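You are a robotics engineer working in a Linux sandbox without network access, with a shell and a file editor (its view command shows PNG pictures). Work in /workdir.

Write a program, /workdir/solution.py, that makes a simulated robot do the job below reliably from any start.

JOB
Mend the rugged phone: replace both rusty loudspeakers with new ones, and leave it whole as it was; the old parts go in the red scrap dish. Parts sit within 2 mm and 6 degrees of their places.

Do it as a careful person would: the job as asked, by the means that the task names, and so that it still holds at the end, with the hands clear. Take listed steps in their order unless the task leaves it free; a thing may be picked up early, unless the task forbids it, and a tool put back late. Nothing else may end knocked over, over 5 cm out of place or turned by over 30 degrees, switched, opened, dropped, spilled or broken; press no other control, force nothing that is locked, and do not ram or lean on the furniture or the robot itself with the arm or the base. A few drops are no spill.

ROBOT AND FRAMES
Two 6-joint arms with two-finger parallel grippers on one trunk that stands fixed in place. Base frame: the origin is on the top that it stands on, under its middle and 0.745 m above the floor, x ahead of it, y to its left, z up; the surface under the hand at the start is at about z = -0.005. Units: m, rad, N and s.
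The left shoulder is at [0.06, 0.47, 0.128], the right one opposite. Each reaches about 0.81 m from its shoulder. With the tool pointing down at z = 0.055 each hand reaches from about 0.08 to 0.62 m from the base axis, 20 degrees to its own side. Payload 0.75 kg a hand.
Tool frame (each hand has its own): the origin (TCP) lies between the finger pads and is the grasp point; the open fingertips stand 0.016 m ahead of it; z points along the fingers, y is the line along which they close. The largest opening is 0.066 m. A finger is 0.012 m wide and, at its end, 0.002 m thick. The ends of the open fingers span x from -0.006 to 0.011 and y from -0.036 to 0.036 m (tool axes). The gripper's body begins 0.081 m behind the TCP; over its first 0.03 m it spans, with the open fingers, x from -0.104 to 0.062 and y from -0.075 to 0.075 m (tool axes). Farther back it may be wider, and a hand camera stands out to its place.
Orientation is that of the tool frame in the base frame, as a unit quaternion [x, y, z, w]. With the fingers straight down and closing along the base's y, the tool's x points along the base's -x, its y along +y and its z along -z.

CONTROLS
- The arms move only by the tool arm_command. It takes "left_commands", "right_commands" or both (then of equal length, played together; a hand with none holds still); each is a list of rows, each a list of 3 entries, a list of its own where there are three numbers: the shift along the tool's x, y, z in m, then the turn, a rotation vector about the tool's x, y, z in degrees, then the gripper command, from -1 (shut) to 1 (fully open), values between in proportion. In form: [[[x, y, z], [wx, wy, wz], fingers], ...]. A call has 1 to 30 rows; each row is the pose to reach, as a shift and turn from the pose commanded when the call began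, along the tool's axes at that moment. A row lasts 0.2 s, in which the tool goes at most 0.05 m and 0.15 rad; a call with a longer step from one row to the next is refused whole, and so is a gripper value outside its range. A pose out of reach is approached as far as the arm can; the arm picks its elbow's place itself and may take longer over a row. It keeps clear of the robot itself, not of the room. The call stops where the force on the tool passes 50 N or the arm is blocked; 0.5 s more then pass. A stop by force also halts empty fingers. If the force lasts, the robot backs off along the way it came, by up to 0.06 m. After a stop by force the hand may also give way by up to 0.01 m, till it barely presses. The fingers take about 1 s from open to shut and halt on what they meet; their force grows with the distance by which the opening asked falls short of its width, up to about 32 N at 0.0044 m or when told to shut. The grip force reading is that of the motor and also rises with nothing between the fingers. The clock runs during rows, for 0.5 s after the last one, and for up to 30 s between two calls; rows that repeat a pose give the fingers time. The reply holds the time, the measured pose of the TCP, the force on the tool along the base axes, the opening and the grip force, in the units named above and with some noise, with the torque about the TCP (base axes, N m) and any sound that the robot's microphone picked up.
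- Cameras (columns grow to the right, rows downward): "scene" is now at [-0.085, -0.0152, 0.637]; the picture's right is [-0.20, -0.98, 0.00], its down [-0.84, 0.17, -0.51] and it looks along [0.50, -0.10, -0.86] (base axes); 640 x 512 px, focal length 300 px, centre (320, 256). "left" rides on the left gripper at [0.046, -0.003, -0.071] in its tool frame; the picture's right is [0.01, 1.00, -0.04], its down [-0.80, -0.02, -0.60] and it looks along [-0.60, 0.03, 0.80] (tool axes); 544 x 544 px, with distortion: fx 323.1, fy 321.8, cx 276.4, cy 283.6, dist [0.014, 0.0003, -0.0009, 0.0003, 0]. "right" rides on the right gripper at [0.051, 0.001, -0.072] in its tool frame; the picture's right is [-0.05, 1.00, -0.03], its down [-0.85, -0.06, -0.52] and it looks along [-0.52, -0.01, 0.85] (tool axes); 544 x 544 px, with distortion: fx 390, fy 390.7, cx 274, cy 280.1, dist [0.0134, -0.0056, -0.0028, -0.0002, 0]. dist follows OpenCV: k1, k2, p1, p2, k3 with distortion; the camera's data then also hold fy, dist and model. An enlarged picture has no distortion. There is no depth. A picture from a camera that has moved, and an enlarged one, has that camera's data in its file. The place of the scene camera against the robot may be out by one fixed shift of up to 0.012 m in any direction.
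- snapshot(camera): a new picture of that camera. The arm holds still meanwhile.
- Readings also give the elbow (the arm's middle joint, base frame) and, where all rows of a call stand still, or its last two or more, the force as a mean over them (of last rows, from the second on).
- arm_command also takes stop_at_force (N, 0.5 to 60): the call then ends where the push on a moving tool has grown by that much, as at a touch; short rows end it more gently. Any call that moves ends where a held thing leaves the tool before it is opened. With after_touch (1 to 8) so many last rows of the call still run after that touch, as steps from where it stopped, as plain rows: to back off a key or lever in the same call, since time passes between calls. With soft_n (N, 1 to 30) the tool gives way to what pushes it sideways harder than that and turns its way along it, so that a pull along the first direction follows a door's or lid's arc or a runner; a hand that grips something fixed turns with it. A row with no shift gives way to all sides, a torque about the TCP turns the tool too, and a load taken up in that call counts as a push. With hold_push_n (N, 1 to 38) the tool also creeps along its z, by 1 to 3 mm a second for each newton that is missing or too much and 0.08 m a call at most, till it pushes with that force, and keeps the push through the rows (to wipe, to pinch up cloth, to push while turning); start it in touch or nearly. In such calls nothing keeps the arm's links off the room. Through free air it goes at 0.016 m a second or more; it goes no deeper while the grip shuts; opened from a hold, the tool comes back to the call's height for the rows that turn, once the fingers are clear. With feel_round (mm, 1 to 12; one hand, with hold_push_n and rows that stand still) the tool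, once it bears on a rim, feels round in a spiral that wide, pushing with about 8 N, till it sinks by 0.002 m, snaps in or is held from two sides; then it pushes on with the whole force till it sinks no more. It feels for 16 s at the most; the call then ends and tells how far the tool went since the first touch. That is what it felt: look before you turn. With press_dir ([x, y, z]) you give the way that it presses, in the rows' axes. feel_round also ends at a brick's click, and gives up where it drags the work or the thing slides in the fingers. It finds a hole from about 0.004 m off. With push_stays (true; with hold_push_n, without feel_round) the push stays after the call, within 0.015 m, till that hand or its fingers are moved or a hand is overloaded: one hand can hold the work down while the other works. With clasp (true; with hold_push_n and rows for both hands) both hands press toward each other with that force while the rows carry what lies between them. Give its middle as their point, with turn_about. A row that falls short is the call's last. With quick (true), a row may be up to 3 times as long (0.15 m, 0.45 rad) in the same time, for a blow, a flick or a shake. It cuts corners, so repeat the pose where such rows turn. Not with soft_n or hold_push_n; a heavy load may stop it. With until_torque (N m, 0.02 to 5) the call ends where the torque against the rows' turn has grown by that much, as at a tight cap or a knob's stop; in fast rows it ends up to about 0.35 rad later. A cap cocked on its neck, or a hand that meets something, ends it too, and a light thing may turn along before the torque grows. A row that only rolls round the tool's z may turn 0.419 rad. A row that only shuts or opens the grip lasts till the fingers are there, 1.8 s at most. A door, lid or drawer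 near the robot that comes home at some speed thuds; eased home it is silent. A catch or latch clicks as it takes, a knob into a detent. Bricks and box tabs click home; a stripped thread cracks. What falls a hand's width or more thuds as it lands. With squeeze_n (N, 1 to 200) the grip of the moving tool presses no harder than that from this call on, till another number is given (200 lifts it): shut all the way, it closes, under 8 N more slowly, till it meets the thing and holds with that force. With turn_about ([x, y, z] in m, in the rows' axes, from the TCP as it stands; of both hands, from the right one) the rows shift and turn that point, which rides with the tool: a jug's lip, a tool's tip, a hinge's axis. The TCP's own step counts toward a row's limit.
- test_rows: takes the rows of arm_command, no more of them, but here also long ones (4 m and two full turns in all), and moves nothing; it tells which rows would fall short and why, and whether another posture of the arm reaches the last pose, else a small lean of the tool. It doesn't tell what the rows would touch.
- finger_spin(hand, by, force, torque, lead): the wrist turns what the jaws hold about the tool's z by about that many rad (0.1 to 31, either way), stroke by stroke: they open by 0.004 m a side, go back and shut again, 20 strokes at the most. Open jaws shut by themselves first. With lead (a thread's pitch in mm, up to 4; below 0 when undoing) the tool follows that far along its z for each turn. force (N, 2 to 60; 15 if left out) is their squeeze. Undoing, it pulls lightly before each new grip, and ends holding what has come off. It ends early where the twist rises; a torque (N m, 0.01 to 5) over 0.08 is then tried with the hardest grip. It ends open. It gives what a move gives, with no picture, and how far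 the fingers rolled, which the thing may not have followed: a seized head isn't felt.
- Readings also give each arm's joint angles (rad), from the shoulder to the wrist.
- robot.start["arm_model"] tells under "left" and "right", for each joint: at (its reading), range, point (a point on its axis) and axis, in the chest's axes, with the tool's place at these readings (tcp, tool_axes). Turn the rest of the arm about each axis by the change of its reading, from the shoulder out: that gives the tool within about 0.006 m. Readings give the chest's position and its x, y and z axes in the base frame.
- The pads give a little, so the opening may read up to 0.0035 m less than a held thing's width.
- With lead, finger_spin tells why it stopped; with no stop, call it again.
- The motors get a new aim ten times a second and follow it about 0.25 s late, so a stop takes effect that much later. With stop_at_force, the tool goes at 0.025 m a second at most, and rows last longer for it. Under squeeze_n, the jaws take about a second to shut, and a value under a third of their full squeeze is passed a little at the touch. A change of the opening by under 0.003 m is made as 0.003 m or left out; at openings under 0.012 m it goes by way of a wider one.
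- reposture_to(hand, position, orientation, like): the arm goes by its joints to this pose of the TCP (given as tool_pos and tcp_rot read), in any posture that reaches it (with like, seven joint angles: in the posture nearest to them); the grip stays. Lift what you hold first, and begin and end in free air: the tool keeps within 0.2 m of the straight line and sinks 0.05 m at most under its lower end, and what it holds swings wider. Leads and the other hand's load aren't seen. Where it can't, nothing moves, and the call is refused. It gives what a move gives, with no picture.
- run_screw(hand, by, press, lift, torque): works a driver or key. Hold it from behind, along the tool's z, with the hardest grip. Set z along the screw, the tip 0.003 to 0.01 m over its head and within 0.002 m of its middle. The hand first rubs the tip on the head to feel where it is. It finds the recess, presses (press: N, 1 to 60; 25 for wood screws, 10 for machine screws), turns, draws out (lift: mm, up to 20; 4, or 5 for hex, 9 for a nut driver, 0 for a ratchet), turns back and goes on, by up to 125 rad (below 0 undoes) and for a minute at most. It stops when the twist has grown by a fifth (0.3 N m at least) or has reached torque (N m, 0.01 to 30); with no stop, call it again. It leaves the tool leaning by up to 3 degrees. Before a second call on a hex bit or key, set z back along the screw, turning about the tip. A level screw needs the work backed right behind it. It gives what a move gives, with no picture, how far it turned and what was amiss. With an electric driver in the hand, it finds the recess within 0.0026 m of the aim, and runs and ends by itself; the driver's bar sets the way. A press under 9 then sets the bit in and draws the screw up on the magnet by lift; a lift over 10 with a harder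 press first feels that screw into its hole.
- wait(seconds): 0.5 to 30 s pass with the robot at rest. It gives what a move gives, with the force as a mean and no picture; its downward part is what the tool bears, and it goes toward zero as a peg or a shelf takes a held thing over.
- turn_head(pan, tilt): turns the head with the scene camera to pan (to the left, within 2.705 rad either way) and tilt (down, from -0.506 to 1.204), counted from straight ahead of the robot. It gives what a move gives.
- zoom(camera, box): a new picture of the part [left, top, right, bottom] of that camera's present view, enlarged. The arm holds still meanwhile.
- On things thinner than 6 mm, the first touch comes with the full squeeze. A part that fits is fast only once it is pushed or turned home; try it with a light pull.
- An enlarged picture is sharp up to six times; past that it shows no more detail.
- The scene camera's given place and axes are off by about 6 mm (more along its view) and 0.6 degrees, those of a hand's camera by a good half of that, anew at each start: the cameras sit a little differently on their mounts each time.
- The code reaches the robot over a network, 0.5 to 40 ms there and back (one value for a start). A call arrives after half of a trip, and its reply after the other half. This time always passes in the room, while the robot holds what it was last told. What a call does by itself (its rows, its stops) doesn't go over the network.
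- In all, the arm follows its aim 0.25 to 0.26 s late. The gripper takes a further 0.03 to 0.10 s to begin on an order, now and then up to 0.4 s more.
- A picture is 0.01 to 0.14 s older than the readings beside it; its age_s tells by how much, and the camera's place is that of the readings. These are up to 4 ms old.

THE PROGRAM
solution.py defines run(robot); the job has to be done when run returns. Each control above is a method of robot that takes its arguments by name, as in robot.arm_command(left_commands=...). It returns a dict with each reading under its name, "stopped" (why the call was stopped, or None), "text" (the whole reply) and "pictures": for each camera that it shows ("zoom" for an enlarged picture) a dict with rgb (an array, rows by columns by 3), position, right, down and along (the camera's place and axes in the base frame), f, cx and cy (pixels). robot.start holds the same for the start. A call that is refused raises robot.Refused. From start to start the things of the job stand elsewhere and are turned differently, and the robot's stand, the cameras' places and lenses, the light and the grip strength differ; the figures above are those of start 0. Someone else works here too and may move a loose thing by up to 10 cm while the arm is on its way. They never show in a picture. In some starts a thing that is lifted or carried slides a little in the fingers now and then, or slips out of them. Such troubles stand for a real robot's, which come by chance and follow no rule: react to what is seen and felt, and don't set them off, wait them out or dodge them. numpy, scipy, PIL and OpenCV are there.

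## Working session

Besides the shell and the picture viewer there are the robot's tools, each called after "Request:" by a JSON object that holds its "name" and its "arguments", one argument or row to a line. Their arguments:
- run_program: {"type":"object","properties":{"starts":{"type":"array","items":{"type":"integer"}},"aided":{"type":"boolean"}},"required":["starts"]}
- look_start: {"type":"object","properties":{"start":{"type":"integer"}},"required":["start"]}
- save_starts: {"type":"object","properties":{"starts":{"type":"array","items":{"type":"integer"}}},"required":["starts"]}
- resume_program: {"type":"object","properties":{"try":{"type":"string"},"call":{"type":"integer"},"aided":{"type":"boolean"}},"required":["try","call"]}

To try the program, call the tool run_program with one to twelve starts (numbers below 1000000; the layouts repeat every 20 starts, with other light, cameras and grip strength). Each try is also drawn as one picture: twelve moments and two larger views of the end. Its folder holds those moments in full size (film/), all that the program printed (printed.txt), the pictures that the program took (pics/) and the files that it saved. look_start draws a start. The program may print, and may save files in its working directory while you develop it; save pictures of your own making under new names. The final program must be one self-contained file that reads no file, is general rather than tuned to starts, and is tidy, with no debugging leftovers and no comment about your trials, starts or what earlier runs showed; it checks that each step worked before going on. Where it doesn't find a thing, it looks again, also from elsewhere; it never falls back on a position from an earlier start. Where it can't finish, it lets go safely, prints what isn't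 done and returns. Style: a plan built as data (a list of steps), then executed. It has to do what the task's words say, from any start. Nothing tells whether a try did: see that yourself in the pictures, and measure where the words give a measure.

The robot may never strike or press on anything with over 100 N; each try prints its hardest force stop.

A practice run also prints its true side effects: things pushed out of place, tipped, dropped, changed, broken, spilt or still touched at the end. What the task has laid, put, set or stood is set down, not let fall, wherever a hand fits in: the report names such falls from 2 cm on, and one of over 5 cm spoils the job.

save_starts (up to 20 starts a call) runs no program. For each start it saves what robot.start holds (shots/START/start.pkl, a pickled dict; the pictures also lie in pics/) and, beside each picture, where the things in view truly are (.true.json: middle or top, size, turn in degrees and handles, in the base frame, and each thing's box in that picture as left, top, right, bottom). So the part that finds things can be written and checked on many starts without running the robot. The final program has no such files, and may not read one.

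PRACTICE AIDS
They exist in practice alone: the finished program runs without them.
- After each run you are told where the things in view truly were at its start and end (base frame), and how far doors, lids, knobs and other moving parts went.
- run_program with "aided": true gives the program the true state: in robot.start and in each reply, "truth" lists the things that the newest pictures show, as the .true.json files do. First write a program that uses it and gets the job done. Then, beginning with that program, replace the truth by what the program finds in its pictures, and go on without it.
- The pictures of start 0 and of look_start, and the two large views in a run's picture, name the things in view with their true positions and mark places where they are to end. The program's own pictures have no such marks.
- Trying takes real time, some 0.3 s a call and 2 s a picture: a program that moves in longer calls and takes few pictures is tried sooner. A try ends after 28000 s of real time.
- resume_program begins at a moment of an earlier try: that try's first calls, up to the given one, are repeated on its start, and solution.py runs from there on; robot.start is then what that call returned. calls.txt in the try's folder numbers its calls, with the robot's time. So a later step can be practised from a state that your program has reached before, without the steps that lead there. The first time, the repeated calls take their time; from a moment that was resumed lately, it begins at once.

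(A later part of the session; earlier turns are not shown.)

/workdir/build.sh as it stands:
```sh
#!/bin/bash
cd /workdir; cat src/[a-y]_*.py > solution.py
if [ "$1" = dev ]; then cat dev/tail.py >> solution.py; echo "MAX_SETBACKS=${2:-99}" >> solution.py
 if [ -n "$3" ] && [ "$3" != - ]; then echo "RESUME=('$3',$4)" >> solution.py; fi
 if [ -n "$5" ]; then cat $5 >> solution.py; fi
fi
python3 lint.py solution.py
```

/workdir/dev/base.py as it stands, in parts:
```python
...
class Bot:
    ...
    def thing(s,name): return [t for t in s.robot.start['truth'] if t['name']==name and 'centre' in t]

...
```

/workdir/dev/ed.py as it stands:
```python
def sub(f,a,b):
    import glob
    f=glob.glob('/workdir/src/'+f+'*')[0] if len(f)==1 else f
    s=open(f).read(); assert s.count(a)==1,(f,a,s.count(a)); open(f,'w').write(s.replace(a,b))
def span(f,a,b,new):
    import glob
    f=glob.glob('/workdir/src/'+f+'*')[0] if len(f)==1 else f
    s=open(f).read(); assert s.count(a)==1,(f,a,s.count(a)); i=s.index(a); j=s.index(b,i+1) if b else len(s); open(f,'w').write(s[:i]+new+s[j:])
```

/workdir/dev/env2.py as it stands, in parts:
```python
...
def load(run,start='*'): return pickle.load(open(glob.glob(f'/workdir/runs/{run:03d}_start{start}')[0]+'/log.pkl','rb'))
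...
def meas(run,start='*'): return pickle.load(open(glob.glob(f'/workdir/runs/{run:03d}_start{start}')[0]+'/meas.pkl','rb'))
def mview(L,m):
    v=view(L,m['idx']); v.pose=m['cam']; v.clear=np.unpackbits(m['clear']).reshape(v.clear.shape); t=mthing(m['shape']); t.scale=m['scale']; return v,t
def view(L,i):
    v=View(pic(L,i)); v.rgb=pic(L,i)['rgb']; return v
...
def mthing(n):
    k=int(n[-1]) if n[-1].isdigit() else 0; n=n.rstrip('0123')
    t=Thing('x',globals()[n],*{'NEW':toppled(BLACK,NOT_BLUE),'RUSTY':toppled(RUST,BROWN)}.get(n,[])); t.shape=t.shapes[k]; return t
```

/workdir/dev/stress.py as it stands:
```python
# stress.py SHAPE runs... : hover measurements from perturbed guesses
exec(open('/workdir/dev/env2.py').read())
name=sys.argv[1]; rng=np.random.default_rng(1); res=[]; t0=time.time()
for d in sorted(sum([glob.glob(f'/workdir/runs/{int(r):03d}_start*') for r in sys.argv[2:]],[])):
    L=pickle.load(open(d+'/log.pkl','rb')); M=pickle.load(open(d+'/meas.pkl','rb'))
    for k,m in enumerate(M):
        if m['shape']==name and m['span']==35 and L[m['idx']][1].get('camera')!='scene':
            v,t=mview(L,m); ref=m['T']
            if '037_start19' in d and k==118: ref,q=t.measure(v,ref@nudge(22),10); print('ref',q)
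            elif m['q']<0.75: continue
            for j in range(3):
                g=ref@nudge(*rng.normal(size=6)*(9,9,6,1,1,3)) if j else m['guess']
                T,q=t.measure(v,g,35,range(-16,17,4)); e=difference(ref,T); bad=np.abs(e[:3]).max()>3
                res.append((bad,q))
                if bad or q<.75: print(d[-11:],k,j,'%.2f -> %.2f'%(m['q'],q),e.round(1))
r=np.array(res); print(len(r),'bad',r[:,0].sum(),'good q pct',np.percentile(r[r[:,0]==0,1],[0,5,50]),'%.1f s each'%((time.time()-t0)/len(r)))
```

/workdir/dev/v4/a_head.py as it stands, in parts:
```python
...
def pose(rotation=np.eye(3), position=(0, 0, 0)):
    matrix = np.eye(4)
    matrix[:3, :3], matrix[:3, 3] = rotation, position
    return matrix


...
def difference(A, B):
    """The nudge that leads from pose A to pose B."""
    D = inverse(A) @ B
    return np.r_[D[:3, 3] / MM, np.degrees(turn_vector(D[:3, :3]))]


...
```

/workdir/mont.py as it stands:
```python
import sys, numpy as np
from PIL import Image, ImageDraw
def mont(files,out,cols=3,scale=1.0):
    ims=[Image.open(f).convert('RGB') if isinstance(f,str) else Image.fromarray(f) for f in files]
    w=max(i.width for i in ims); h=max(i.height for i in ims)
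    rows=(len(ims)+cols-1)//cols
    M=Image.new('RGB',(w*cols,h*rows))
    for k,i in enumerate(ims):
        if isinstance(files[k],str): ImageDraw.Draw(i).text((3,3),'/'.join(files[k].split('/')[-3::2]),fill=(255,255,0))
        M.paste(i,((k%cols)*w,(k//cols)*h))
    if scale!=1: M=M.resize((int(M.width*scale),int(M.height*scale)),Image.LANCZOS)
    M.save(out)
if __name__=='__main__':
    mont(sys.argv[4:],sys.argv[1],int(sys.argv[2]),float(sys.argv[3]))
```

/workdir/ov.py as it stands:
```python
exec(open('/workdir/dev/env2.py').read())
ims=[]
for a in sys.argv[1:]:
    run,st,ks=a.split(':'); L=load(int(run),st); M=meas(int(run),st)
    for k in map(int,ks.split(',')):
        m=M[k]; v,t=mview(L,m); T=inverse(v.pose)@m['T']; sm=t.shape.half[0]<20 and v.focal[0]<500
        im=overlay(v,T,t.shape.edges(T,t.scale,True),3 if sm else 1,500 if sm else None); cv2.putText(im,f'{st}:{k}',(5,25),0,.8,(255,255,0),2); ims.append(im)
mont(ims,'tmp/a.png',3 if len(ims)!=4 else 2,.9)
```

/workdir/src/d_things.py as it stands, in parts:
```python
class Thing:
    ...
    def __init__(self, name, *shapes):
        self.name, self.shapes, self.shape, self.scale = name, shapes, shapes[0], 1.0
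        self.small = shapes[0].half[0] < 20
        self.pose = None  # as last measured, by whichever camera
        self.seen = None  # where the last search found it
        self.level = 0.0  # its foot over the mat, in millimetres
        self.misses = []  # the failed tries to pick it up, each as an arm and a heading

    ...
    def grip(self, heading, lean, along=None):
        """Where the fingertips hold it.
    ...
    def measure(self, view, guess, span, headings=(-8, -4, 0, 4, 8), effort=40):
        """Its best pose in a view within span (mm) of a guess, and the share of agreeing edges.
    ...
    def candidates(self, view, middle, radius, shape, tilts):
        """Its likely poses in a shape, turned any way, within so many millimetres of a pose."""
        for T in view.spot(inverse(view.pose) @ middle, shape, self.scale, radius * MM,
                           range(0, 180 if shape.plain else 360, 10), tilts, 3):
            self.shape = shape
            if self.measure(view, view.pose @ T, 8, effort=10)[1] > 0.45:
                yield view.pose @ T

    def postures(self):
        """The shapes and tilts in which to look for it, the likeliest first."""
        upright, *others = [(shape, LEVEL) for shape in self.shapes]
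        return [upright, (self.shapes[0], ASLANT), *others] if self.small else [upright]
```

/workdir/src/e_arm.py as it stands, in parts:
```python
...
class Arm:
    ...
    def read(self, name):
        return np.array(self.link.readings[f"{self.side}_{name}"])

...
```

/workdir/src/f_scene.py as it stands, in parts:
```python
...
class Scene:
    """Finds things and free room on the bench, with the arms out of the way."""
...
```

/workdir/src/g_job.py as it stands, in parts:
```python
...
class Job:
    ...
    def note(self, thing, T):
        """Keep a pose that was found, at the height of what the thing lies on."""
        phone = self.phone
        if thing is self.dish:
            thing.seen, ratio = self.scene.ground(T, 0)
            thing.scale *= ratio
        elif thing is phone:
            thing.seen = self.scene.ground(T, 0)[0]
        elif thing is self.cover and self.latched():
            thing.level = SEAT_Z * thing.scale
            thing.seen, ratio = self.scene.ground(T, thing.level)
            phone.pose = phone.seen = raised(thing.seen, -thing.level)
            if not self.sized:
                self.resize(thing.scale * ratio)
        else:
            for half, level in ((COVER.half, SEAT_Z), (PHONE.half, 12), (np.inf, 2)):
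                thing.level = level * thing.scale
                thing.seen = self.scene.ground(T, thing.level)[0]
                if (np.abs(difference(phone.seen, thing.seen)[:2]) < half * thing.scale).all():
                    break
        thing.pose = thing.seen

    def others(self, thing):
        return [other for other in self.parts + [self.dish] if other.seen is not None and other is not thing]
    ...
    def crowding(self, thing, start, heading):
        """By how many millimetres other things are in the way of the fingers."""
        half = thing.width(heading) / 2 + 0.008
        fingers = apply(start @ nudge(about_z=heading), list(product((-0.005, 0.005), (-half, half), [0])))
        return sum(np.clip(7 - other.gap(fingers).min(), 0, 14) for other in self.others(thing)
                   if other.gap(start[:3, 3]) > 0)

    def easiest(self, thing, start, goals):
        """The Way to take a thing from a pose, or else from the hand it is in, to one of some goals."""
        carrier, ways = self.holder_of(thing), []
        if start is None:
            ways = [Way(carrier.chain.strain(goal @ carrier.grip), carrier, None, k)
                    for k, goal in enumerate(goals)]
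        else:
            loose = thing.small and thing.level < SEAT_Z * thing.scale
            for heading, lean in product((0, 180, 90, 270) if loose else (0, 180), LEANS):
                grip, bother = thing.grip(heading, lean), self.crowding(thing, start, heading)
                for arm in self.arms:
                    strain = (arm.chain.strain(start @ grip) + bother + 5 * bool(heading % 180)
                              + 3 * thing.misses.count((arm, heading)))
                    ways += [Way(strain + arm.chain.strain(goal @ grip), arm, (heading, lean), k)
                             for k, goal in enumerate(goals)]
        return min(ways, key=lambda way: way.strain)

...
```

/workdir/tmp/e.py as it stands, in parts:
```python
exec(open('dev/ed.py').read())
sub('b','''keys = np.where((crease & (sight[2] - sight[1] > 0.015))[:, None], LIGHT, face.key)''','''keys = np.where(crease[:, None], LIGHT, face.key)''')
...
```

```bash
cd /workdir && python3 - <<'E'
exec(open('dev/ed.py').read())
sub('d','''        self.level = 0.0  #''','''        self.slopes = np.zeros(2)  # those of its x and y axes at that time
        self.level = 0.0  #''')
sub('g','''        thing.pose = thing.seen

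''','''        thing.pose, thing.slopes = thing.seen, np.abs(T[2, :2])

''')
sub('g','''                grip, bother = thing.grip(heading, lean), self.crowding(thing, start, heading)
                for arm in self.arms:
                    strain = (arm.chain.strain(start @ grip) + bother + 5 * bool(heading % 180)
                              + 3 * thing.misses.count((arm, heading)))
''','''                grip, crosswise = thing.grip(heading, lean), heading % 180 // 90
                bother = (self.crowding(thing, start, heading) + 5 * crosswise
                          + 20 * max(0, thing.slopes[1 - crosswise] - 0.25) * (start is thing.seen))
                for arm in self.arms:
                    strain = arm.chain.strain(start @ grip) + bother + 3 * thing.misses.count((arm, heading))
''')
E
cat > tmp/glob_.py <<'E'
exec(open('/workdir/dev/env2.py').read())
for d in sorted(glob.glob('runs/042_start*')+glob.glob('runs/037_start*')):
    L=pickle.load(open(d+'/log.pkl','rb')); M=pickle.load(open(d+'/meas.pkl','rb'))
    ms=[m for m in M if m['shape']=='PHONE' and L[m['idx']][0]=='zoom']; out=[]
    for m in ms[1::5]:
        i=m['idx']
        while L[i][0]!='snapshot': i-=1
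        v=view(L,i); z,t=mview(L,m); r=[]
        for g in t.candidates(v,Scene.MIDDLE,450,*t.postures()[0]):
            T,q=t.measure(z,g,35,range(-30,31,6)); r.append((float(round(q,2)),int(np.abs(difference(T,m['T'])[[0,1,5]]).max())))
        out.append(r)
    fp=[]
    for i,l in enumerate(L[:30]):
        if l[0]=='zoom' and 1000<l[2]['pictures']['zoom']['f']<1700:
            v=view(L,i); ray=v.pose[:3,:3]@np.r_[(np.array(v.clear.shape[::-1])/2-v.centre)/v.focal,1]; mid=pose(position=v.pose[:3,3]-ray*v.pose[2,3]/ray[2])
            if mid[0,3]<.3: continue
            for n in 'NEW','RUSTY':
              t=mthing(n)
              for g in (g for p in t.postures()[:2] for g in t.candidates(v,mid,130,*p)):
                T,q=t.measure(v,g,35,range(-30,31,6))
                if q<.9 or g[0,3]>.4: fp.append((n,float(round(q,2)),(T[:3,3]*1e3).round().tolist()))
    print(d[-12:],out,fp,flush=True)
E
python3 tmp/glob_.py
```

```text
/037_start14 [[(0.94, 0)], [(0.96, 0), (0.0, 340)], [(0.94, 0)]] []
/037_start15 [[(0.97, 0), (0.0, 365)], [(0.96, 0), (0.0, 335)], [(0.96, 0), (0.0, 365)]] []
/037_start17 [[(0.96, 0), (0.0, 354)], [(0.96, 0), (0.0, 354)]] []
/037_start18 [[(0.99, 0)], [(0.99, 0)], [(0.99, 0)]] []
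/037_start19 [[(0.96, 0), (0.0, 349)], [(0.96, 0), (0.0, 350)], [(0.94, 0), (0.0, 350)]] []
/037_start23 [[(0.94, 0), (0.0, 363)], [(0.95, 0), (0.0, 363)], [(0.94, 0), (0.0, 362)]] []
042_start100 [[(0.97, 0), (0.0, 383)], [(0.98, 0), (0.0, 383)], [(0.99, 0), (0.0, 383)], [(0.98, 0), (0.0, 383)]] []
042_start101 [[(0.97, 0)], [(0.98, 0)], [(0.96, 0), (0.0, 344)]] []
042_start102 [[(0.93, 0)], [(0.92, 0)], [(0.91, 0)]] [('NEW', 0.62, [284.0, -98.0, 58.0])]
042_start103 [[(0.94, 0), (0.0, 352)], [(0.94, 0), (0.0, 352)], [(0.94, 0), (0.0, 352)]] []
042_start104 [[(0.97, 0)], [(0.98, 0)]] []
042_start105 [[(0.97, 0)], [(0.99, 0)], [(0.97, 0)]] []
042_start106 [[(0.98, 0), (0.0, 396)], [(0.98, 0), (0.0, 396)], [(0.98, 0), (0.0, 395)]] []
042_start107 [[(0.98, 0), (0.0, 327)], [(0.97, 0), (0.0, 327)], [(0.98, 0), (0.0, 327)]] []
```

```bash
cd /workdir && ./build.sh dev 12; python3 dev/stress.py NEW 42; python3 dev/stress.py PHONE 42; python3 dev/stress.py DISH 42; python3 dev/stress.py COVER 42
```

```text
75 bad 0.0 good q pct [0.96 0.96 1.  ] 0.2 s each
78 bad 0.0 good q pct [0.79 0.8  0.93] 0.7 s each
42_start102 55 2 1.00 -> 0.98 [ 3.4  0.  -1.3 -0.   3.6  0. ]
42_start106 52 1 1.00 -> 0.95 [-0.   4.1 -1.2 -3.   0.1  0. ]
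48 bad 2.0 good q pct [0.95 0.96 1.  ] 0.1 s each
60 bad 0.0 good q pct [0.8  0.87 1.  ] 0.2 s each
```

Request:
{"name": "run_program", "arguments": {
  "starts": [108,109,110,111,112,113,114,115,116,117,118,119]
}}

```text
start 108: the program ran to its end; ended at 471 s after 488 calls; force stops 0; side effects: none; picture: runs/045_start108/film.png
truly, at the start (base frame, m): clamped rugged phone middle [0.273, 0.105, 0.021], turned -99.0 degrees; new loudspeaker middle [0.207, -0.123, 0.016], turned -109.0 degrees; new loudspeaker middle [0.138, -0.105, 0.016], turned -100.0 degrees; phone back cover middle [0.273, 0.105, 0.036], turned -99.0 degrees; red scrap dish top [0.176, -0.195, 0.009], turned -119.0 degrees; rugged phone leaflet middle [0.455, -0.052, 0.125], turned -99.0 degrees; red scrap dish middle [0.176, -0.195, 0.013], turned -119.0 degrees; phone job board middle [0.21, 0.014, 0.006], turned -104.0 degrees
truly, at the end (base frame, m): clamped rugged phone middle [0.273, 0.105, 0.021], turned -99.0 degrees; phone back cover middle [0.273, 0.105, 0.036], turned -99.0 degrees; rusty loudspeaker middle [0.169, -0.208, 0.013], turned -119.0 degrees; rusty loudspeaker middle [0.188, -0.178, 0.013], turned 61.0 degrees; red scrap dish top [0.176, -0.196, 0.009], turned -119.0 degrees; red scrap dish middle [0.176, -0.196, 0.013], turned -119.0 degrees
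truly, parts that move: teal mailer left lid wing turns from 90 (shut) to 0 (open) degrees: 0 at the start, 0 to 0 on the way, 0 at the end
Setback: stopped in row 6 (left hand): the held thing left the tool; the commanded pose is now the measured one.
The phone is mended.

start 109: the program ran to its end; ended at 492 s after 503 calls; force stops 0; side effects: none; picture: runs/045_start109/film.png
truly, at the start (base frame, m): clamped rugged phone middle [0.257, 0.134, 0.014], turned -89.0 degrees; new loudspeaker middle [0.271, -0.061, 0.009], turned -87.0 degrees; new loudspeaker middle [0.205, -0.071, 0.009], turned -78.0 degrees; phone back cover middle [0.257, 0.134, 0.03], turned -89.0 degrees; red scrap dish top [0.31, -0.14, 0.002], turned -70.0 degrees; red scrap dish middle [0.31, -0.14, 0.006], turned -70.0 degrees; rugged phone leaflet middle [0.496, 0.068, 0.124], turned -89.0 degrees; phone job board middle [0.225, 0.06, -0.001], turned -82.0 degrees
truly, at the end (base frame, m): clamped rugged phone middle [0.258, 0.133, 0.014], turned -89.0 degrees; phone back cover middle [0.258, 0.133, 0.03], turned -89.0 degrees; rusty loudspeaker middle [0.295, -0.146, 0.006], turned -160.0 degrees; rusty loudspeaker middle [0.324, -0.133, 0.006], turned 20.0 degrees; red scrap dish top [0.31, -0.141, 0.002], turned -70.0 degrees; lead box middle [0.149, -0.634, 0.002], turned -34.0 degrees; wrapped phone middle [0.265, -0.681, 0.001], turned 0.0 degrees; teal mailer left inner wall middle [0.097, -0.72, -0.006], turned to 0.0 degrees (shut 90.0, open 0.0); teal mailer left lid wing middle [0.27, -0.792, -0.006], turned to 0.0 degrees (shut 90.0, open 0.0); red scrap dish middle [0.31, -0.141, 0.006], turned -70.0 degrees; teal mailer left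 wall top middle [0.098, -0.751, -0.006], turned to 0.0 degrees (shut 90.0, open 0.0); teal mailer left back ear middle [0.183, -0.786, -0.006], turned to 0.0 degrees (shut 90.0, open 0.0); teal mailer left outer wall middle [0.099, -0.782, -0.006], turned to -0.0 degrees (shut 90.0, open 0.0); teal mailer left front ear middle [0.016, -0.792, -0.006], turned to -0.0 degrees (shut 90.0, open 0.0); phone job board middle [0.225, 0.059, -0.001], turned -82.0 degrees; teal mailer lid middle [0.273, -0.896, -0.006], turned to -0.0 degrees (shut 90.0, open 0.0)
truly, parts that move: teal mailer left inner wall turns from 90 (shut) to 0 (open) degrees: 0 at the start, 0 to 0 on the way, 0 at the end; teal mailer left wall top turns from 90 (shut) to 0 (open) degrees: 0 at the start, 0 to 0 on the way, 0 at the end; teal mailer left back ear turns from 90 (shut) to 0 (open) degrees: 0 at the start, 0 to 0 on the way, 0 at the end; teal mailer left lid wing turns from 90 (shut) to 0 (open) degrees: 0 at the start, 0 to 0 on the way, 0 at the end; teal mailer left outer wall turns from 90 (shut) to 0 (open) degrees: -0 at the start, -0 to -0 on the way, -0 at the end; teal mailer left front ear turns from 90 (shut) to 0 (open) degrees: -0 at the start, -0 to -0 on the way, -0 at the end; teal mailer lid turns from 90 (shut) to 0 (open) degrees: -0 at the start, -0 to -0 on the way, -0 at the end
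Setback: the cover does not come off.
Setback: stopped in row 17 (right hand): the held thing left the tool; the commanded pose is now the measured one.
The phone is mended.

start 110: the program ran to its end; ended at 424 s after 454 calls; force stops 0; side effects: none; picture: runs/045_start110/film.png
truly, at the start (base frame, m): clamped rugged phone middle [0.319, 0.15, 0.021], turned -116.0 degrees; new loudspeaker middle [0.346, -0.078, 0.015], turned -85.0 degrees; new loudspeaker middle [0.272, -0.09, 0.015], turned -76.0 degrees; phone back cover middle [0.319, 0.15, 0.037], turned -116.0 degrees; red scrap dish top [0.294, -0.214, 0.008], turned 68.0 degrees; phone job board middle [0.292, 0.055, 0.004], turned -80.0 degrees; rugged phone leaflet middle [0.561, 0.061, 0.13], turned -86.0 degrees; red scrap dish middle [0.294, -0.214, 0.011], turned 68.0 degrees
truly, at the end (base frame, m): clamped rugged phone middle [0.319, 0.15, 0.021], turned -116.0 degrees; phone back cover middle [0.319, 0.15, 0.037], turned -116.0 degrees; rusty loudspeaker middle [0.276, -0.208, 0.012], turned 158.0 degrees; rusty loudspeaker middle [0.315, -0.224, 0.012], turned -22.0 degrees; red scrap dish top [0.294, -0.214, 0.008], turned 68.0 degrees; lead box middle [0.211, -0.653, 0.007], turned -173.0 degrees; wrapped phone middle [0.375, -0.694, 0.007], turned 3.0 degrees; red scrap dish middle [0.294, -0.214, 0.011], turned 68.0 degrees; teal mailer left inner wall middle [0.21, -0.742, -0.001], turned to 0.0 degrees (shut 90.0, open 0.0); teal mailer left lid wing middle [0.387, -0.804, -0.001], turned to 0.0 degrees (shut 90.0, open 0.0); phone job board middle [0.292, 0.055, 0.004], turned -80.0 degrees
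truly, parts that move: teal mailer left inner wall turns from 90 (shut) to 0 (open) degrees: 0 at the start, 0 to 0 on the way, 0 at the end; teal mailer left lid wing turns from 90 (shut) to 0 (open) degrees: 0 at the start, 0 to 0 on the way, 0 at the end; teal mailer left back ear turns from 90 (shut) to 0 (open) degrees: 0 at the start, 0 to 0 on the way, 0 at the end; teal mailer left outer wall turns from 90 (shut) to 0 (open) degrees: -0 at the start, -0 to -0 on the way, -0 at the end; teal mailer left front ear turns from 90 (shut) to 0 (open) degrees: -0 at the start, -0 to -0 on the way, -0 at the end
The phone is mended.

start 111: the program ran to its end; ended at 639 s after 652 calls; force stops 0; side effects: none; picture: runs/045_start111/film.png
truly, at the start (base frame, m): clamped rugged phone middle [0.395, -0.007, 0.02], turned -74.0 degrees; new loudspeaker middle [0.351, -0.137, 0.015], turned -100.0 degrees; new loudspeaker middle [0.277, -0.13, 0.015], turned -91.0 degrees; phone back cover middle [0.395, -0.007, 0.036], turned -74.0 degrees; red scrap dish top [0.319, -0.207, 0.008], turned 159.0 degrees; phone job board middle [0.332, 0.006, 0.004], turned -95.0 degrees; red scrap dish middle [0.319, -0.207, 0.012], turned 159.0 degrees; rugged phone leaflet middle [0.609, -0.081, 0.129], turned -96.0 degrees
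truly, at the end (base frame, m): clamped rugged phone middle [0.404, -0.009, 0.02], turned -75.0 degrees; new loudspeaker middle [0.41, -0.029, 0.033], turned 105.0 degrees; phone back cover middle [0.404, -0.009, 0.036], turned -75.0 degrees; rusty loudspeaker middle [0.318, -0.221, 0.012], turned -111.0 degrees; rusty loudspeaker middle [0.328, -0.188, 0.012], turned 69.0 degrees; red scrap dish top [0.32, -0.208, 0.008], turned 159.0 degrees; lead box middle [0.153, -0.632, 0.008], turned -10.0 degrees; wrapped phone middle [0.319, -0.723, 0.006], turned 17.0 degrees; red scrap dish middle [0.32, -0.208, 0.012], turned 159.0 degrees; teal mailer left lid wing middle [0.271, -0.822, -0.001], turned to 0.0 degrees (shut 90.0, open 0.0)
truly, parts that move: teal mailer left inner wall turns from 90 (shut) to 0 (open) degrees: 0 at the start, 0 to 0 on the way, 0 at the end; teal mailer left wall top turns from 90 (shut) to 0 (open) degrees: 0 at the start, 0 to 0 on the way, 0 at the end; teal mailer left back ear turns from 90 (shut) to 0 (open) degrees: 0 at the start, 0 to 0 on the way, 0 at the end; teal mailer left outer wall turns from 90 (shut) to 0 (open) degrees: -0 at the start, -0 to -0 on the way, -0 at the end; teal mailer left lid wing turns from 90 (shut) to 0 (open) degrees: 0 at the start, 0 to 0 on the way, 0 at the end; teal mailer left front ear turns from 90 (shut) to 0 (open) degrees: -0 at the start, -0 to -0 on the way, -0 at the end
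Setback: stopped in row 2 (left hand): the arm was blocked; the commanded pose is now the measured one.
Setback: stopped in row 2 (left hand): the arm was blocked; the commanded pose is now the measured one.
The phone is mended.

start 112: the program ran to its end; ended at 426 s after 419 calls; force stops 0; side effects: none; picture: runs/045_start112/film.png
truly, at the start (base frame, m): clamped rugged phone middle [0.349, 0.028, 0.014], turned -110.0 degrees; new loudspeaker middle [0.298, -0.109, 0.008], turned 174.0 degrees; new loudspeaker middle [0.242, -0.092, 0.008], turned -82.0 degrees; phone back cover middle [0.349, 0.028, 0.029], turned -110.0 degrees; red scrap dish top [0.275, -0.182, 0.001], turned 86.0 degrees; phone job board middle [0.291, 0.023, -0.003], turned -94.0 degrees; red scrap dish middle [0.275, -0.182, 0.004], turned 86.0 degrees; rugged phone leaflet middle [0.556, 0.03, 0.122], turned -98.0 degrees
truly, at the end (base frame, m): clamped rugged phone middle [0.35, 0.028, 0.014], turned -110.0 degrees; phone back cover middle [0.35, 0.028, 0.029], turned -110.0 degrees; rusty loudspeaker middle [0.277, -0.196, 0.005], turned -94.0 degrees; rusty loudspeaker middle [0.278, -0.166, 0.005], turned 86.0 degrees; red scrap dish top [0.275, -0.182, 0.001], turned 86.0 degrees; wrapped phone middle [0.198, -0.709, -0.001], turned -67.0 degrees; red scrap dish middle [0.275, -0.182, 0.004], turned 86.0 degrees; lead box middle [-0.005, -0.654, 0.014], turned 12.0 degrees; teal mailer left inner wall middle [0.01, -0.738, -0.008], turned to 0.0 degrees (shut 90.0, open 0.0)
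truly, parts that move: teal mailer left inner wall turns from 90 (shut) to 0 (open) degrees: 0 at the start, 0 to 0 on the way, 0 at the end; teal mailer left lid wing turns from 90 (shut) to 0 (open) degrees: 0 at the start, 0 to 0 on the way, 0 at the end; teal mailer left back ear turns from 90 (shut) to 0 (open) degrees: 0 at the start, 0 to 0 on the way, 0 at the end; teal mailer left outer wall turns from 90 (shut) to 0 (open) degrees: -0 at the start, -0 to -0 on the way, -0 at the end
The phone is mended.

start 113: the program ran to its end; ended at 380 s after 411 calls; force stops 0; side effects: none; picture: runs/045_start113/film.png
truly, at the start (base frame, m): clamped rugged phone middle [0.292, 0.141, 0.014], turned -53.0 degrees; new loudspeaker middle [0.293, -0.046, 0.009], turned -103.0 degrees; new loudspeaker middle [0.22, -0.036, 0.009], turned -94.0 degrees; phone back cover middle [0.292, 0.141, 0.029], turned -53.0 degrees; red scrap dish top [0.233, -0.128, 0.002], turned -162.0 degrees; rugged phone leaflet middle [0.526, -0.041, 0.118], turned -102.0 degrees; phone job board middle [0.281, 0.095, -0.001], turned -98.0 degrees; red scrap dish middle [0.233, -0.128, 0.007], turned -162.0 degrees
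truly, at the end (base frame, m): clamped rugged phone middle [0.291, 0.141, 0.014], turned -53.0 degrees; phone back cover middle [0.291, 0.141, 0.029], turned -53.0 degrees; rusty loudspeaker middle [0.237, -0.143, 0.006], turned -72.0 degrees; rusty loudspeaker middle [0.226, -0.109, 0.006], turned 108.0 degrees; red scrap dish top [0.233, -0.128, 0.002], turned -162.0 degrees; wrapped phone middle [0.123, -0.684, 0.001], turned -14.0 degrees; lead box middle [-0.022, -0.597, 0.002], turned -10.0 degrees; red scrap dish middle [0.233, -0.128, 0.007], turned -162.0 degrees; teal mailer left lid wing middle [0.102, -0.793, -0.007], turned to 0.0 degrees (shut 90.0, open 0.0); phone job board middle [0.281, 0.095, -0.001], turned -98.0 degrees; teal mailer left inner wall middle [-0.049, -0.681, -0.007], turned to 0.0 degrees (shut 90.0, open 0.0)
truly, parts that move: teal mailer left lid wing turns from 90 (shut) to 0 (open) degrees: 0 at the start, 0 to 0 on the way, 0 at the end; teal mailer left inner wall turns from 90 (shut) to 0 (open) degrees: 0 at the start, 0 to 0 on the way, 0 at the end
The phone is mended.

start 114: the program ran to its end; ended at 448 s after 479 calls; force stops 0; side effects: none; picture: runs/045_start114/film.png
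truly, at the start (base frame, m): clamped rugged phone middle [0.348, 0.007, 0.014], turned -89.0 degrees; new loudspeaker middle [0.346, -0.113, 0.009], turned -86.0 degrees; new loudspeaker middle [0.276, -0.124, 0.009], turned -77.0 degrees; phone back cover middle [0.348, 0.007, 0.029], turned -89.0 degrees; red scrap dish top [0.297, -0.222, 0.002], turned 37.0 degrees; red scrap dish middle [0.297, -0.222, 0.006], turned 37.0 degrees; phone job board middle [0.297, 0.014, -0.002], turned -81.0 degrees; rugged phone leaflet middle [0.551, 0.026, 0.117], turned -87.0 degrees
truly, at the end (base frame, m): clamped rugged phone middle [0.347, 0.007, 0.014], turned -89.0 degrees; phone back cover middle [0.347, 0.007, 0.029], turned -89.0 degrees; rusty loudspeaker middle [0.292, -0.229, 0.006], turned -143.0 degrees; rusty loudspeaker middle [0.313, -0.209, 0.006], turned 37.0 degrees; red scrap dish top [0.297, -0.221, 0.002], turned 37.0 degrees; lead box middle [0.217, -0.671, 0.001], turned -5.0 degrees; red scrap dish middle [0.297, -0.221, 0.006], turned 37.0 degrees; wrapped phone middle [0.389, -0.706, 0.0], turned -11.0 degrees; teal mailer left inner wall middle [0.188, -0.772, -0.007], turned to 0.0 degrees (shut 90.0, open 0.0); teal mailer left back ear middle [0.276, -0.836, -0.007], turned to 0.0 degrees (shut 90.0, open 0.0); teal mailer left outer wall middle [0.192, -0.834, -0.007], turned to -0.0 degrees (shut 90.0, open 0.0); teal mailer left lid wing middle [0.364, -0.839, -0.007], turned to 0.0 degrees (shut 90.0, open 0.0); teal mailer left front ear middle [0.11, -0.847, -0.007], turned to -0.0 degrees (shut 90.0, open 0.0)
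truly, parts that move: teal mailer left inner wall turns from 90 (shut) to 0 (open) degrees: 0 at the start, 0 to 0 on the way, 0 at the end; teal mailer left back ear turns from 90 (shut) to 0 (open) degrees: 0 at the start, 0 to 0 on the way, 0 at the end; teal mailer left outer wall turns from 90 (shut) to 0 (open) degrees: -0 at the start, -0 to -0 on the way, -0 at the end; teal mailer left lid wing turns from 90 (shut) to 0 (open) degrees: 0 at the start, 0 to 0 on the way, 0 at the end; teal mailer left front ear turns from 90 (shut) to 0 (open) degrees: -0 at the start, -0 to -0 on the way, -0 at the end
The phone is mended.

start 115: the program ran to its end; ended at 1085 s after 423 calls; force stops 0; side effects: none; picture: runs/045_start115/film.png
truly, at the start (base frame, m): clamped rugged phone middle [0.238, 0.164, 0.014], turned -106.0 degrees; new loudspeaker middle [0.28, -0.091, 0.01], turned 91.0 degrees; new loudspeaker middle [0.205, -0.099, 0.01], turned 100.0 degrees; phone back cover middle [0.238, 0.164, 0.029], turned -106.0 degrees; red scrap dish top [0.2, -0.204, 0.003], turned 47.0 degrees; phone job board middle [0.234, 0.045, 0.0], turned -84.0 degrees; rugged phone leaflet middle [0.483, 0.113, 0.116], turned -84.0 degrees; red scrap dish middle [0.2, -0.204, 0.007], turned 47.0 degrees
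truly, at the end (base frame, m): clamped rugged phone middle [0.238, 0.165, 0.014], turned -106.0 degrees; rugged phone battery middle [0.241, 0.176, 0.026], turned -106.0 degrees; new loudspeaker middle [0.28, -0.091, 0.01], turned 91.0 degrees; new loudspeaker middle [0.205, -0.099, 0.01], turned 100.0 degrees; phone back cover middle [0.263, 0.462, -0.001], turned 96.0 degrees; rusty loudspeaker middle [0.216, 0.124, 0.031], turned 121.0 degrees; rusty loudspeaker middle [0.184, -0.192, 0.007], turned 137.0 degrees; red scrap dish top [0.2, -0.204, 0.003], turned 47.0 degrees; lead box middle [0.139, -0.652, 0.016], turned 8.0 degrees; wrapped phone middle [0.304, -0.689, 0.002], turned 4.0 degrees; red scrap dish middle [0.2, -0.204, 0.007], turned 47.0 degrees; teal mailer left inner wall middle [0.14, -0.74, -0.006], turned to 0.0 degrees (shut 90.0, open 0.0); teal mailer left wall top middle [0.143, -0.771, -0.006], turned to 0.0 degrees (shut 90.0, open 0.0); teal mailer left back ear middle [0.23, -0.8, -0.006], turned to 0.0 degrees (shut 90.0, open 0.0); teal mailer left lid wing middle [0.318, -0.799, -0.006], turned to 0.0 degrees (shut 90.0, open 0.0); teal mailer left outer wall middle [0.147, -0.802, -0.006], turned to -0.0 degrees (shut 90.0, open 0.0)
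truly, parts that move: teal mailer left inner wall turns from 90 (shut) to 0 (open) degrees: 0 at the start, 0 to 0 on the way, 0 at the end; teal mailer left wall top turns from 90 (shut) to 0 (open) degrees: 0 at the start, 0 to 0 on the way, 0 at the end; teal mailer left back ear turns from 90 (shut) to 0 (open) degrees: 0 at the start, 0 to 0 on the way, 0 at the end; teal mailer left lid wing turns from 90 (shut) to 0 (open) degrees: 0 at the start, 0 to 0 on the way, 0 at the end; teal mailer left outer wall turns from 90 (shut) to 0 (open) degrees: -0 at the start, -0 to -0 on the way, -0 at the end
Setback: stopped in row 5 (left hand): the held thing left the tool; the commanded pose is now the measured one.
Setback: the rusty loudspeaker is not where it was.
Setback: the rusty loudspeaker is not where it was.
Setback: the rusty loudspeaker is not where it was.
Setback: a loudspeaker is nowhere to be seen.
Setback: a loudspeaker is nowhere to be seen.
Setback: a loudspeaker is nowhere to be seen.
Setback: a loudspeaker is nowhere to be seen.
Setback: a loudspeaker is nowhere to be seen.
Setback: a loudspeaker is nowhere to be seen.
Setback: a loudspeaker is nowhere to be seen.
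Setback: a loudspeaker is nowhere to be seen.
aborted

start 116: the program ran to its end; ended at 438 s after 427 calls; force stops 0; side effects: none; picture: runs/045_start116/film.png
truly, at the start (base frame, m): clamped rugged phone middle [0.356, 0.076, 0.021], turned -84.0 degrees; new loudspeaker middle [0.342, -0.064, 0.016], turned -86.0 degrees; new loudspeaker middle [0.276, -0.074, 0.016], turned -77.0 degrees; phone back cover middle [0.356, 0.076, 0.036], turned -84.0 degrees; red scrap dish top [0.316, -0.166, 0.009], turned 116.0 degrees; red scrap dish middle [0.316, -0.166, 0.013], turned 116.0 degrees; phone job board middle [0.295, 0.056, 0.006], turned -81.0 degrees; rugged phone leaflet middle [0.582, 0.061, 0.125], turned -90.0 degrees
truly, at the end (base frame, m): clamped rugged phone middle [0.356, 0.076, 0.021], turned -84.0 degrees; phone back cover middle [0.356, 0.076, 0.036], turned -84.0 degrees; rusty loudspeaker middle [0.327, -0.184, 0.013], turned -64.0 degrees; rusty loudspeaker middle [0.313, -0.156, 0.013], turned 116.0 degrees; red scrap dish top [0.316, -0.167, 0.009], turned 116.0 degrees; lead box middle [0.151, -0.66, 0.022], turned -32.0 degrees; wrapped phone middle [0.359, -0.734, 0.008], turned 32.0 degrees; red scrap dish middle [0.316, -0.167, 0.013], turned 116.0 degrees; teal mailer left inner wall middle [0.179, -0.753, 0.001], turned to 0.0 degrees (shut 90.0, open 0.0); teal mailer left wall top middle [0.18, -0.784, 0.001], turned to 0.0 degrees (shut 90.0, open 0.0); teal mailer left back ear middle [0.265, -0.818, 0.001], turned to 0.0 degrees (shut 90.0, open 0.0); teal mailer left outer wall middle [0.181, -0.815, 0.001], turned to -0.0 degrees (shut 90.0, open 0.0); teal mailer left lid wing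 middle [0.352, -0.824, 0.001], turned to 0.0 degrees (shut 90.0, open 0.0); phone job board middle [0.295, 0.056, 0.006], turned -81.0 degrees
truly, parts that move: teal mailer left inner wall turns from 90 (shut) to 0 (open) degrees: 0 at the start, 0 to 0 on the way, 0 at the end; teal mailer left wall top turns from 90 (shut) to 0 (open) degrees: 0 at the start, 0 to 0 on the way, 0 at the end; teal mailer left back ear turns from 90 (shut) to 0 (open) degrees: 0 at the start, 0 to 0 on the way, 0 at the end; teal mailer left outer wall turns from 90 (shut) to 0 (open) degrees: -0 at the start, -0 to -0 on the way, -0 at the end; teal mailer left lid wing turns from 90 (shut) to 0 (open) degrees: 0 at the start, 0 to 0 on the way, 0 at the end
Setback: stopped in row 7 (left hand): the held thing left the tool; the commanded pose is now the measured one.
The phone is mended.

start 117: the program ran to its end; ended at 573 s after 594 calls; force stops 0; side effects: none; picture: runs/045_start117/film.png
truly, at the start (base frame, m): clamped rugged phone middle [0.284, 0.069, 0.018], turned -75.0 degrees; new loudspeaker middle [0.273, -0.14, 0.013], turned 83.0 degrees; new loudspeaker middle [0.197, -0.138, 0.013], turned 92.0 degrees; phone back cover middle [0.284, 0.069, 0.032], turned -75.0 degrees; red scrap dish top [0.123, -0.111, 0.006], turned 88.0 degrees; rugged phone leaflet middle [0.497, -0.081, 0.118], turned -94.0 degrees; phone job board middle [0.245, 0.004, 0.003], turned -92.0 degrees; red scrap dish middle [0.123, -0.111, 0.009], turned 88.0 degrees
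truly, at the end (base frame, m): clamped rugged phone middle [0.288, 0.066, 0.018], turned -76.0 degrees; phone back cover middle [0.288, 0.066, 0.032], turned -76.0 degrees; rusty loudspeaker middle [0.123, -0.134, 0.01], turned -92.0 degrees; rusty loudspeaker middle [0.125, -0.107, 0.01], turned 88.0 degrees; red scrap dish top [0.124, -0.112, 0.006], turned 88.0 degrees; wrapped phone middle [0.199, -0.774, 0.004], turned -6.0 degrees; lead box middle [0.042, -0.709, 0.006], turned -2.0 degrees; red scrap dish middle [0.124, -0.112, 0.009], turned 88.0 degrees
truly, parts that move: teal mailer left inner wall turns from 90 (shut) to 0 (open) degrees: 0 at the start, 0 to 0 on the way, 0 at the end; teal mailer left lid wing turns from 90 (shut) to 0 (open) degrees: 0 at the start, 0 to 0 on the way, 0 at the end; teal mailer left wall top turns from 90 (shut) to 0 (open) degrees: 0 at the start, 0 to 0 on the way, 0 at the end; teal mailer left back ear turns from 90 (shut) to 0 (open) degrees: 0 at the start, 0 to 0 on the way, 0 at the end
Setback: the cover does not come off.
Setback: the cover does not come off.
The phone is mended.

start 118: the program ran to its end; ended at 421 s after 430 calls; force stops 0; side effects: none; picture: runs/045_start118/film.png
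truly, at the start (base frame, m): clamped rugged phone middle [0.294, 0.124, 0.021], turned -99.0 degrees; new loudspeaker middle [0.295, -0.105, 0.016], turned -99.0 degrees; new loudspeaker middle [0.218, -0.1, 0.016], turned -90.0 degrees; phone back cover middle [0.294, 0.124, 0.037], turned -99.0 degrees; red scrap dish top [0.3, -0.212, 0.009], turned 176.0 degrees; rugged phone leaflet middle [0.544, 0.138, 0.121], turned -99.0 degrees; red scrap dish middle [0.3, -0.212, 0.013], turned 176.0 degrees; phone job board middle [0.273, 0.042, 0.005], turned -94.0 degrees
truly, at the end (base frame, m): clamped rugged phone middle [0.294, 0.124, 0.021], turned -99.0 degrees; phone back cover middle [0.294, 0.124, 0.037], turned -99.0 degrees; rusty loudspeaker middle [0.3, -0.231, 0.013], turned -94.0 degrees; rusty loudspeaker middle [0.301, -0.2, 0.013], turned 86.0 degrees; red scrap dish top [0.3, -0.212, 0.009], turned 176.0 degrees; wrapped phone middle [0.228, -0.648, 0.007], turned -18.0 degrees; red scrap dish middle [0.3, -0.212, 0.013], turned 176.0 degrees; lead box middle [0.063, -0.642, 0.009], turned -4.0 degrees; teal mailer left inner wall middle [0.052, -0.697, -0.001], turned to 0.0 degrees (shut 90.0, open 0.0); teal mailer left lid wing middle [0.213, -0.792, -0.001], turned to 0.0 degrees (shut 90.0, open 0.0); teal mailer left back ear middle [0.128, -0.774, -0.001], turned to 0.0 degrees (shut 90.0, open 0.0); teal mailer left wall top middle [0.049, -0.728, -0.001], turned to 0.0 degrees (shut 90.0, open 0.0); teal mailer left outer wall middle [0.045, -0.759, -0.001], turned to -0.0 degrees (shut 90.0, open 0.0); rugged phone leaflet middle [0.544, 0.138, 0.121], turned -99.0 degrees; teal mailer left front ear middle [-0.038, -0.758, -0.001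], turned to -0.0 degrees (shut 90.0, open 0.0); phone job board middle [0.273, 0.042, 0.005], turned -94.0 degrees
truly, parts that move: teal mailer left inner wall turns from 90 (shut) to 0 (open) degrees: 0 at the start, 0 to 0 on the way, 0 at the end; teal mailer left wall top turns from 90 (shut) to 0 (open) degrees: 0 at the start, 0 to 0 on the way, 0 at the end; teal mailer left back ear turns from 90 (shut) to 0 (open) degrees: 0 at the start, 0 to 0 on the way, 0 at the end; teal mailer left lid wing turns from 90 (shut) to 0 (open) degrees: 0 at the start, 0 to 0 on the way, 0 at the end; teal mailer left outer wall turns from 90 (shut) to 0 (open) degrees: -0 at the start, -0 to -0 on the way, -0 at the end; teal mailer left front ear turns from 90 (shut) to 0 (open) degrees: -0 at the start, -0 to -0 on the way, -0 at the end
The phone is mended.

start 119: the program ran to its end; ended at 432 s after 436 calls; force stops 0; side effects: none; picture: runs/045_start119/film.png
truly, at the start (base frame, m): clamped rugged phone middle [0.346, 0.094, 0.013], turned -93.0 degrees; new loudspeaker middle [0.377, -0.065, 0.008], turned -81.0 degrees; new loudspeaker middle [0.307, -0.077, 0.008], turned 104.0 degrees; phone back cover middle [0.346, 0.094, 0.027], turned -93.0 degrees; red scrap dish top [0.413, -0.147, 0.002], turned -160.0 degrees; phone job board middle [0.324, 0.062, -0.002], turned -80.0 degrees; rugged phone leaflet middle [0.559, 0.157, 0.117], turned -79.0 degrees; red scrap dish middle [0.413, -0.147, 0.005], turned -160.0 degrees
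truly, at the end (base frame, m): clamped rugged phone middle [0.345, 0.094, 0.013], turned -93.0 degrees; phone back cover middle [0.345, 0.094, 0.027], turned -93.0 degrees; rusty loudspeaker middle [0.395, -0.152, 0.005], turned -159.0 degrees; rusty loudspeaker middle [0.423, -0.139, 0.005], turned 21.0 degrees; red scrap dish top [0.413, -0.147, 0.002], turned -160.0 degrees; lead box middle [0.303, -0.64, 0.014], turned 5.0 degrees; wrapped phone middle [0.428, -0.661, 0.001], turned 43.0 degrees; teal mailer left inner wall middle [0.288, -0.725, -0.007], turned to 0.0 degrees (shut 90.0, open 0.0); teal mailer left wall top middle [0.293, -0.755, -0.007], turned to 0.0 degrees (shut 90.0, open 0.0); teal mailer left outer wall middle [0.299, -0.786, -0.007], turned to -0.0 degrees (shut 90.0, open 0.0); teal mailer left back ear middle [0.382, -0.779, -0.007], turned to 0.0 degrees (shut 90.0, open 0.0); teal mailer left front ear middle [0.217, -0.806, -0.007], turned to -0.0 degrees (shut 90.0, open 0.0); red scrap dish middle [0.413, -0.147, 0.005], turned -160.0 degrees; rugged phone leaflet middle [0.559, 0.157, 0.117], turned -79.0 degrees; phone job board middle [0.324, 0.062, -0.002], turned -80.0 degrees
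truly, parts that move: teal mailer left inner wall turns from 90 (shut) to 0 (open) degrees: 0 at the start, 0 to 0 on the way, 0 at the end; teal mailer left wall top turns from 90 (shut) to 0 (open) degrees: 0 at the start, 0 to 0 on the way, 0 at the end; teal mailer left outer wall turns from 90 (shut) to 0 (open) degrees: -0 at the start, -0 to -0 on the way, -0 at the end; teal mailer left back ear turns from 90 (shut) to 0 (open) degrees: 0 at the start, 0 to 0 on the way, 0 at the end; teal mailer left front ear turns from 90 (shut) to 0 (open) degrees: -0 at the start, -0 to -0 on the way, -0 at the end
The phone is mended.
```

```bash
cd /workdir; W=150 ./tr 45 115 'SETBACK' | grep -v '^[0-9]* c[0-9]' | head -60
```

```text
129 SETBACK stopped in row 5 (left hand): the held thing left the tool; the commanded pose is now the measured one
131 == scrap 2
134 m40 scene PHONE 0.88 [3.4 -3.7 8.9 -0.3 -0.1 0 ]
135 m41 scene DISH 0.93 [0 0 0.1 -8.9 0.5 0.1]
136 m42 scene RUSTY 0.44 [22.1 -51.9 4.4 -21.9 -13.4 -4.9]
146 m98 scene RUSTY 0.32 [9.3 24.3 47.4 25.3 0.3 -0.6]
146 m99 scene RUSTY1 0.2 [0.8 7.3 14.5 -17.9 11.5 0.2]
146 m100 scene RUSTY2 0.0 [0 0 0 0 0 0.]
147 m105 scene RUSTY 0.33 [1.9 5.2 0.7 5.6 50.9 3.2]
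147 m106 scene RUSTY1 0.19 [-0.1 3.3 6.5 6.3 14.2 1.3]
147 m107 scene RUSTY2 0.0 [0 0 0 0 0 0.]
147 - peer 
150 - peer 
153 m176 right RUSTY 0.49 [15.5 -18.6 -14.5 -9.6 11.7 -9.4]
153 m177 right RUSTY1 0.83 [-8.9 9.3 13.2 -5.7 17.1 -6.3]
153 m178 right RUSTY2 0.48 [-8.2 7.2 13.2 2. 0.1 0.9]
153 m184 right RUSTY 0.46 [0.2 -4.2 6.6 -11.2 13.9 0.5]
153 m185 right RUSTY1 0.83 [-2.4 -0.7 4.3 -8.1 15.7 3.4]
153 m186 right RUSTY2 0.48 [-3.5 -1.1 7.1 2. 0.3 10.8]
154 m187 scene RUSTY 1.0 [2.6 0.1 4.8 -0.1 1.5 0 ]
154 - pick_up right rusty loudspeaker 0 32
158 m188 right RUSTY 0.34 [8.2 9.9 0.2 22. -37.5 21.1]
158 m189 right RUSTY1 0.71 [-3.2 9.7 4. -2.8 22.6 7.5]
158 m190 right RUSTY2 0.08 [-2.3 1.1 0.4 -0.7 -0.3 -0.7]
161 m191 right RUSTY1 0.09 [-7.3 -1.7 -2.4 -18.3 -11.7 2. ]
161 SETBACK the rusty loudspeaker is not where it was
163 == scrap 2
168 m192 scene PHONE 0.88 [3.4 -3.7 8.8 -0.3 -0.1 0 ]
169 m193 scene DISH 0.93 [0 0 -0.1 -8.8 0.5 0 ]
170 m194 scene RUSTY 0.33 [9.5 2.1 5.1 30.7 42.4 9.6]
180 m251 scene RUSTY 0.34 [1.9 -0.9 6.1 26.5 44.1 9.6]
180 m252 scene RUSTY1 0.23 [0.3 -3.8 -4. -23.9 -13. 5.2]
180 m253 scene RUSTY2 0.0 [0 0 0 0 0 0.]
181 m257 scene RUSTY 0.36 [2.7 -0.3 5.3 27.4 41.3 9.2]
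181 m258 scene RUSTY1 0.24 [1.2 1.8 4.1 -15.1 -8.5 3.2]
181 m259 scene RUSTY2 0.0 [0 0 0 0 0 0.]
181 - peer 
184 - peer 
187 m328 right RUSTY 0.46 [2.8 -3.2 3. -2.5 5. -4.7]
187 m329 right RUSTY1 0.89 [-6.5 7.9 10.2 -10.3 15. -9.5]
187 m330 right RUSTY2 0.5 [-9.7 4.1 15.6 -0.6 -0.4 -2.8]
188 m331 scene RUSTY 1.0 [3.8 0.4 7.4 0.2 1.2 -0.1]
188 - pick_up left rusty loudspeaker 180 0
191 m332 left RUSTY 0.55 [3.4 21.5 -4.7 21.8 -47.4 -7.4]
191 m333 left RUSTY1 0.0 [0 0 0 0 0 0.]
191 m334 left RUSTY2 0.0 [0 0 0 0 0 0.]
191 SETBACK the rusty loudspeaker is not where it was
193 == scrap 2
196 m335 scene PHONE 0.89 [3.4 -3.7 8.8 -0.3 0 0 ]
197 m336 scene DISH 0.93 [0 0 0.1 -8.9 0.5 0 ]
198 m337 scene RUSTY 0.32 [4. 14.5 3.9 29.5 38.3 19.2]
208 m393 scene RUSTY 0.35 [2.6 0 4.9 27.3 41.7 9.4]
208 m394 scene RUSTY1 0.25 [1.3 4.2 7.2 -15.4 -6.8 3. ]
208 m395 scene RUSTY2 0.0 [0 0 0 0 0 0.]
209 m400 scene RUSTY 0.33 [5.5 -18.7 -32.9 -15.4 -4.7 2.5]
209 m401 scene RUSTY1 0.24 [1.7 1.1 3.2 -18.7 -16.5 5. ]
209 m402 scene RUSTY2 0.0 [0 0 0 0 0 0.]
209 - peer 
212 - peer 
215 m471 right RUSTY 0.5 [2.2 -1.8 4.6 -24.2 27.4 -11.1]
```

```bash
cd /workdir && python3 ov.py 45:115:99,177,189,191,332,252; W=200 ./tr 45 115 | grep -B14 -m1 SETBACK
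```

```text
109 m32 scene DISH 0.93 [0 0 -0.1 -8.8 0.5 0.1]
110 m33 scene RUSTY 1.0 [7.4 -6.9 15.8 -1.9 1. 0.1]
111 m34 scene RUSTY 1.0 [2.8 0.5 5.4 -0.1 1.8 0 ]
111 - pick_up left rusty loudspeaker 0 0
114 m35 left RUSTY 1.0 [7. 5.9 -0.9 -1.2 -1. 0 ]
117 m36 left RUSTY 1.0 [-0.2 0.6 -0.5 0.1 -0.6 0.3]
118 settle 0 [0.6 0.4 0.3] [0.1 0.2 -0.1]
119 m37 left RUSTY 0.98 [-1.4 0.4 -0.5 0.3 -0.1 0.2]
123 settle 3 [-0.1 -0.6 -0.1] [0.2 0 0.4]
124 m38 left RUSTY 0.95 [-0.2 0.5 0.2 0 0 -0.1]
125 grasp w 0.0272 of 28.2 hold [-0.8 -0.5 0.3 0.2 0 0.3] head 0 lean 0 q [0.9 0.1 2.1 0.1 0.9 -0.9]
127 m39 left RUSTY 0.97 [0.5 -0.3 0 0.5 0.2 -0.1]
127 - lay_down left 
129 !! [] stopped in row 5 (left hand): the held thing left the tool; the commanded pose is now the measured one
129 SETBACK stopped in row 5 (left hand): the held thing left the tool; the commanded pose is now the measured one
```

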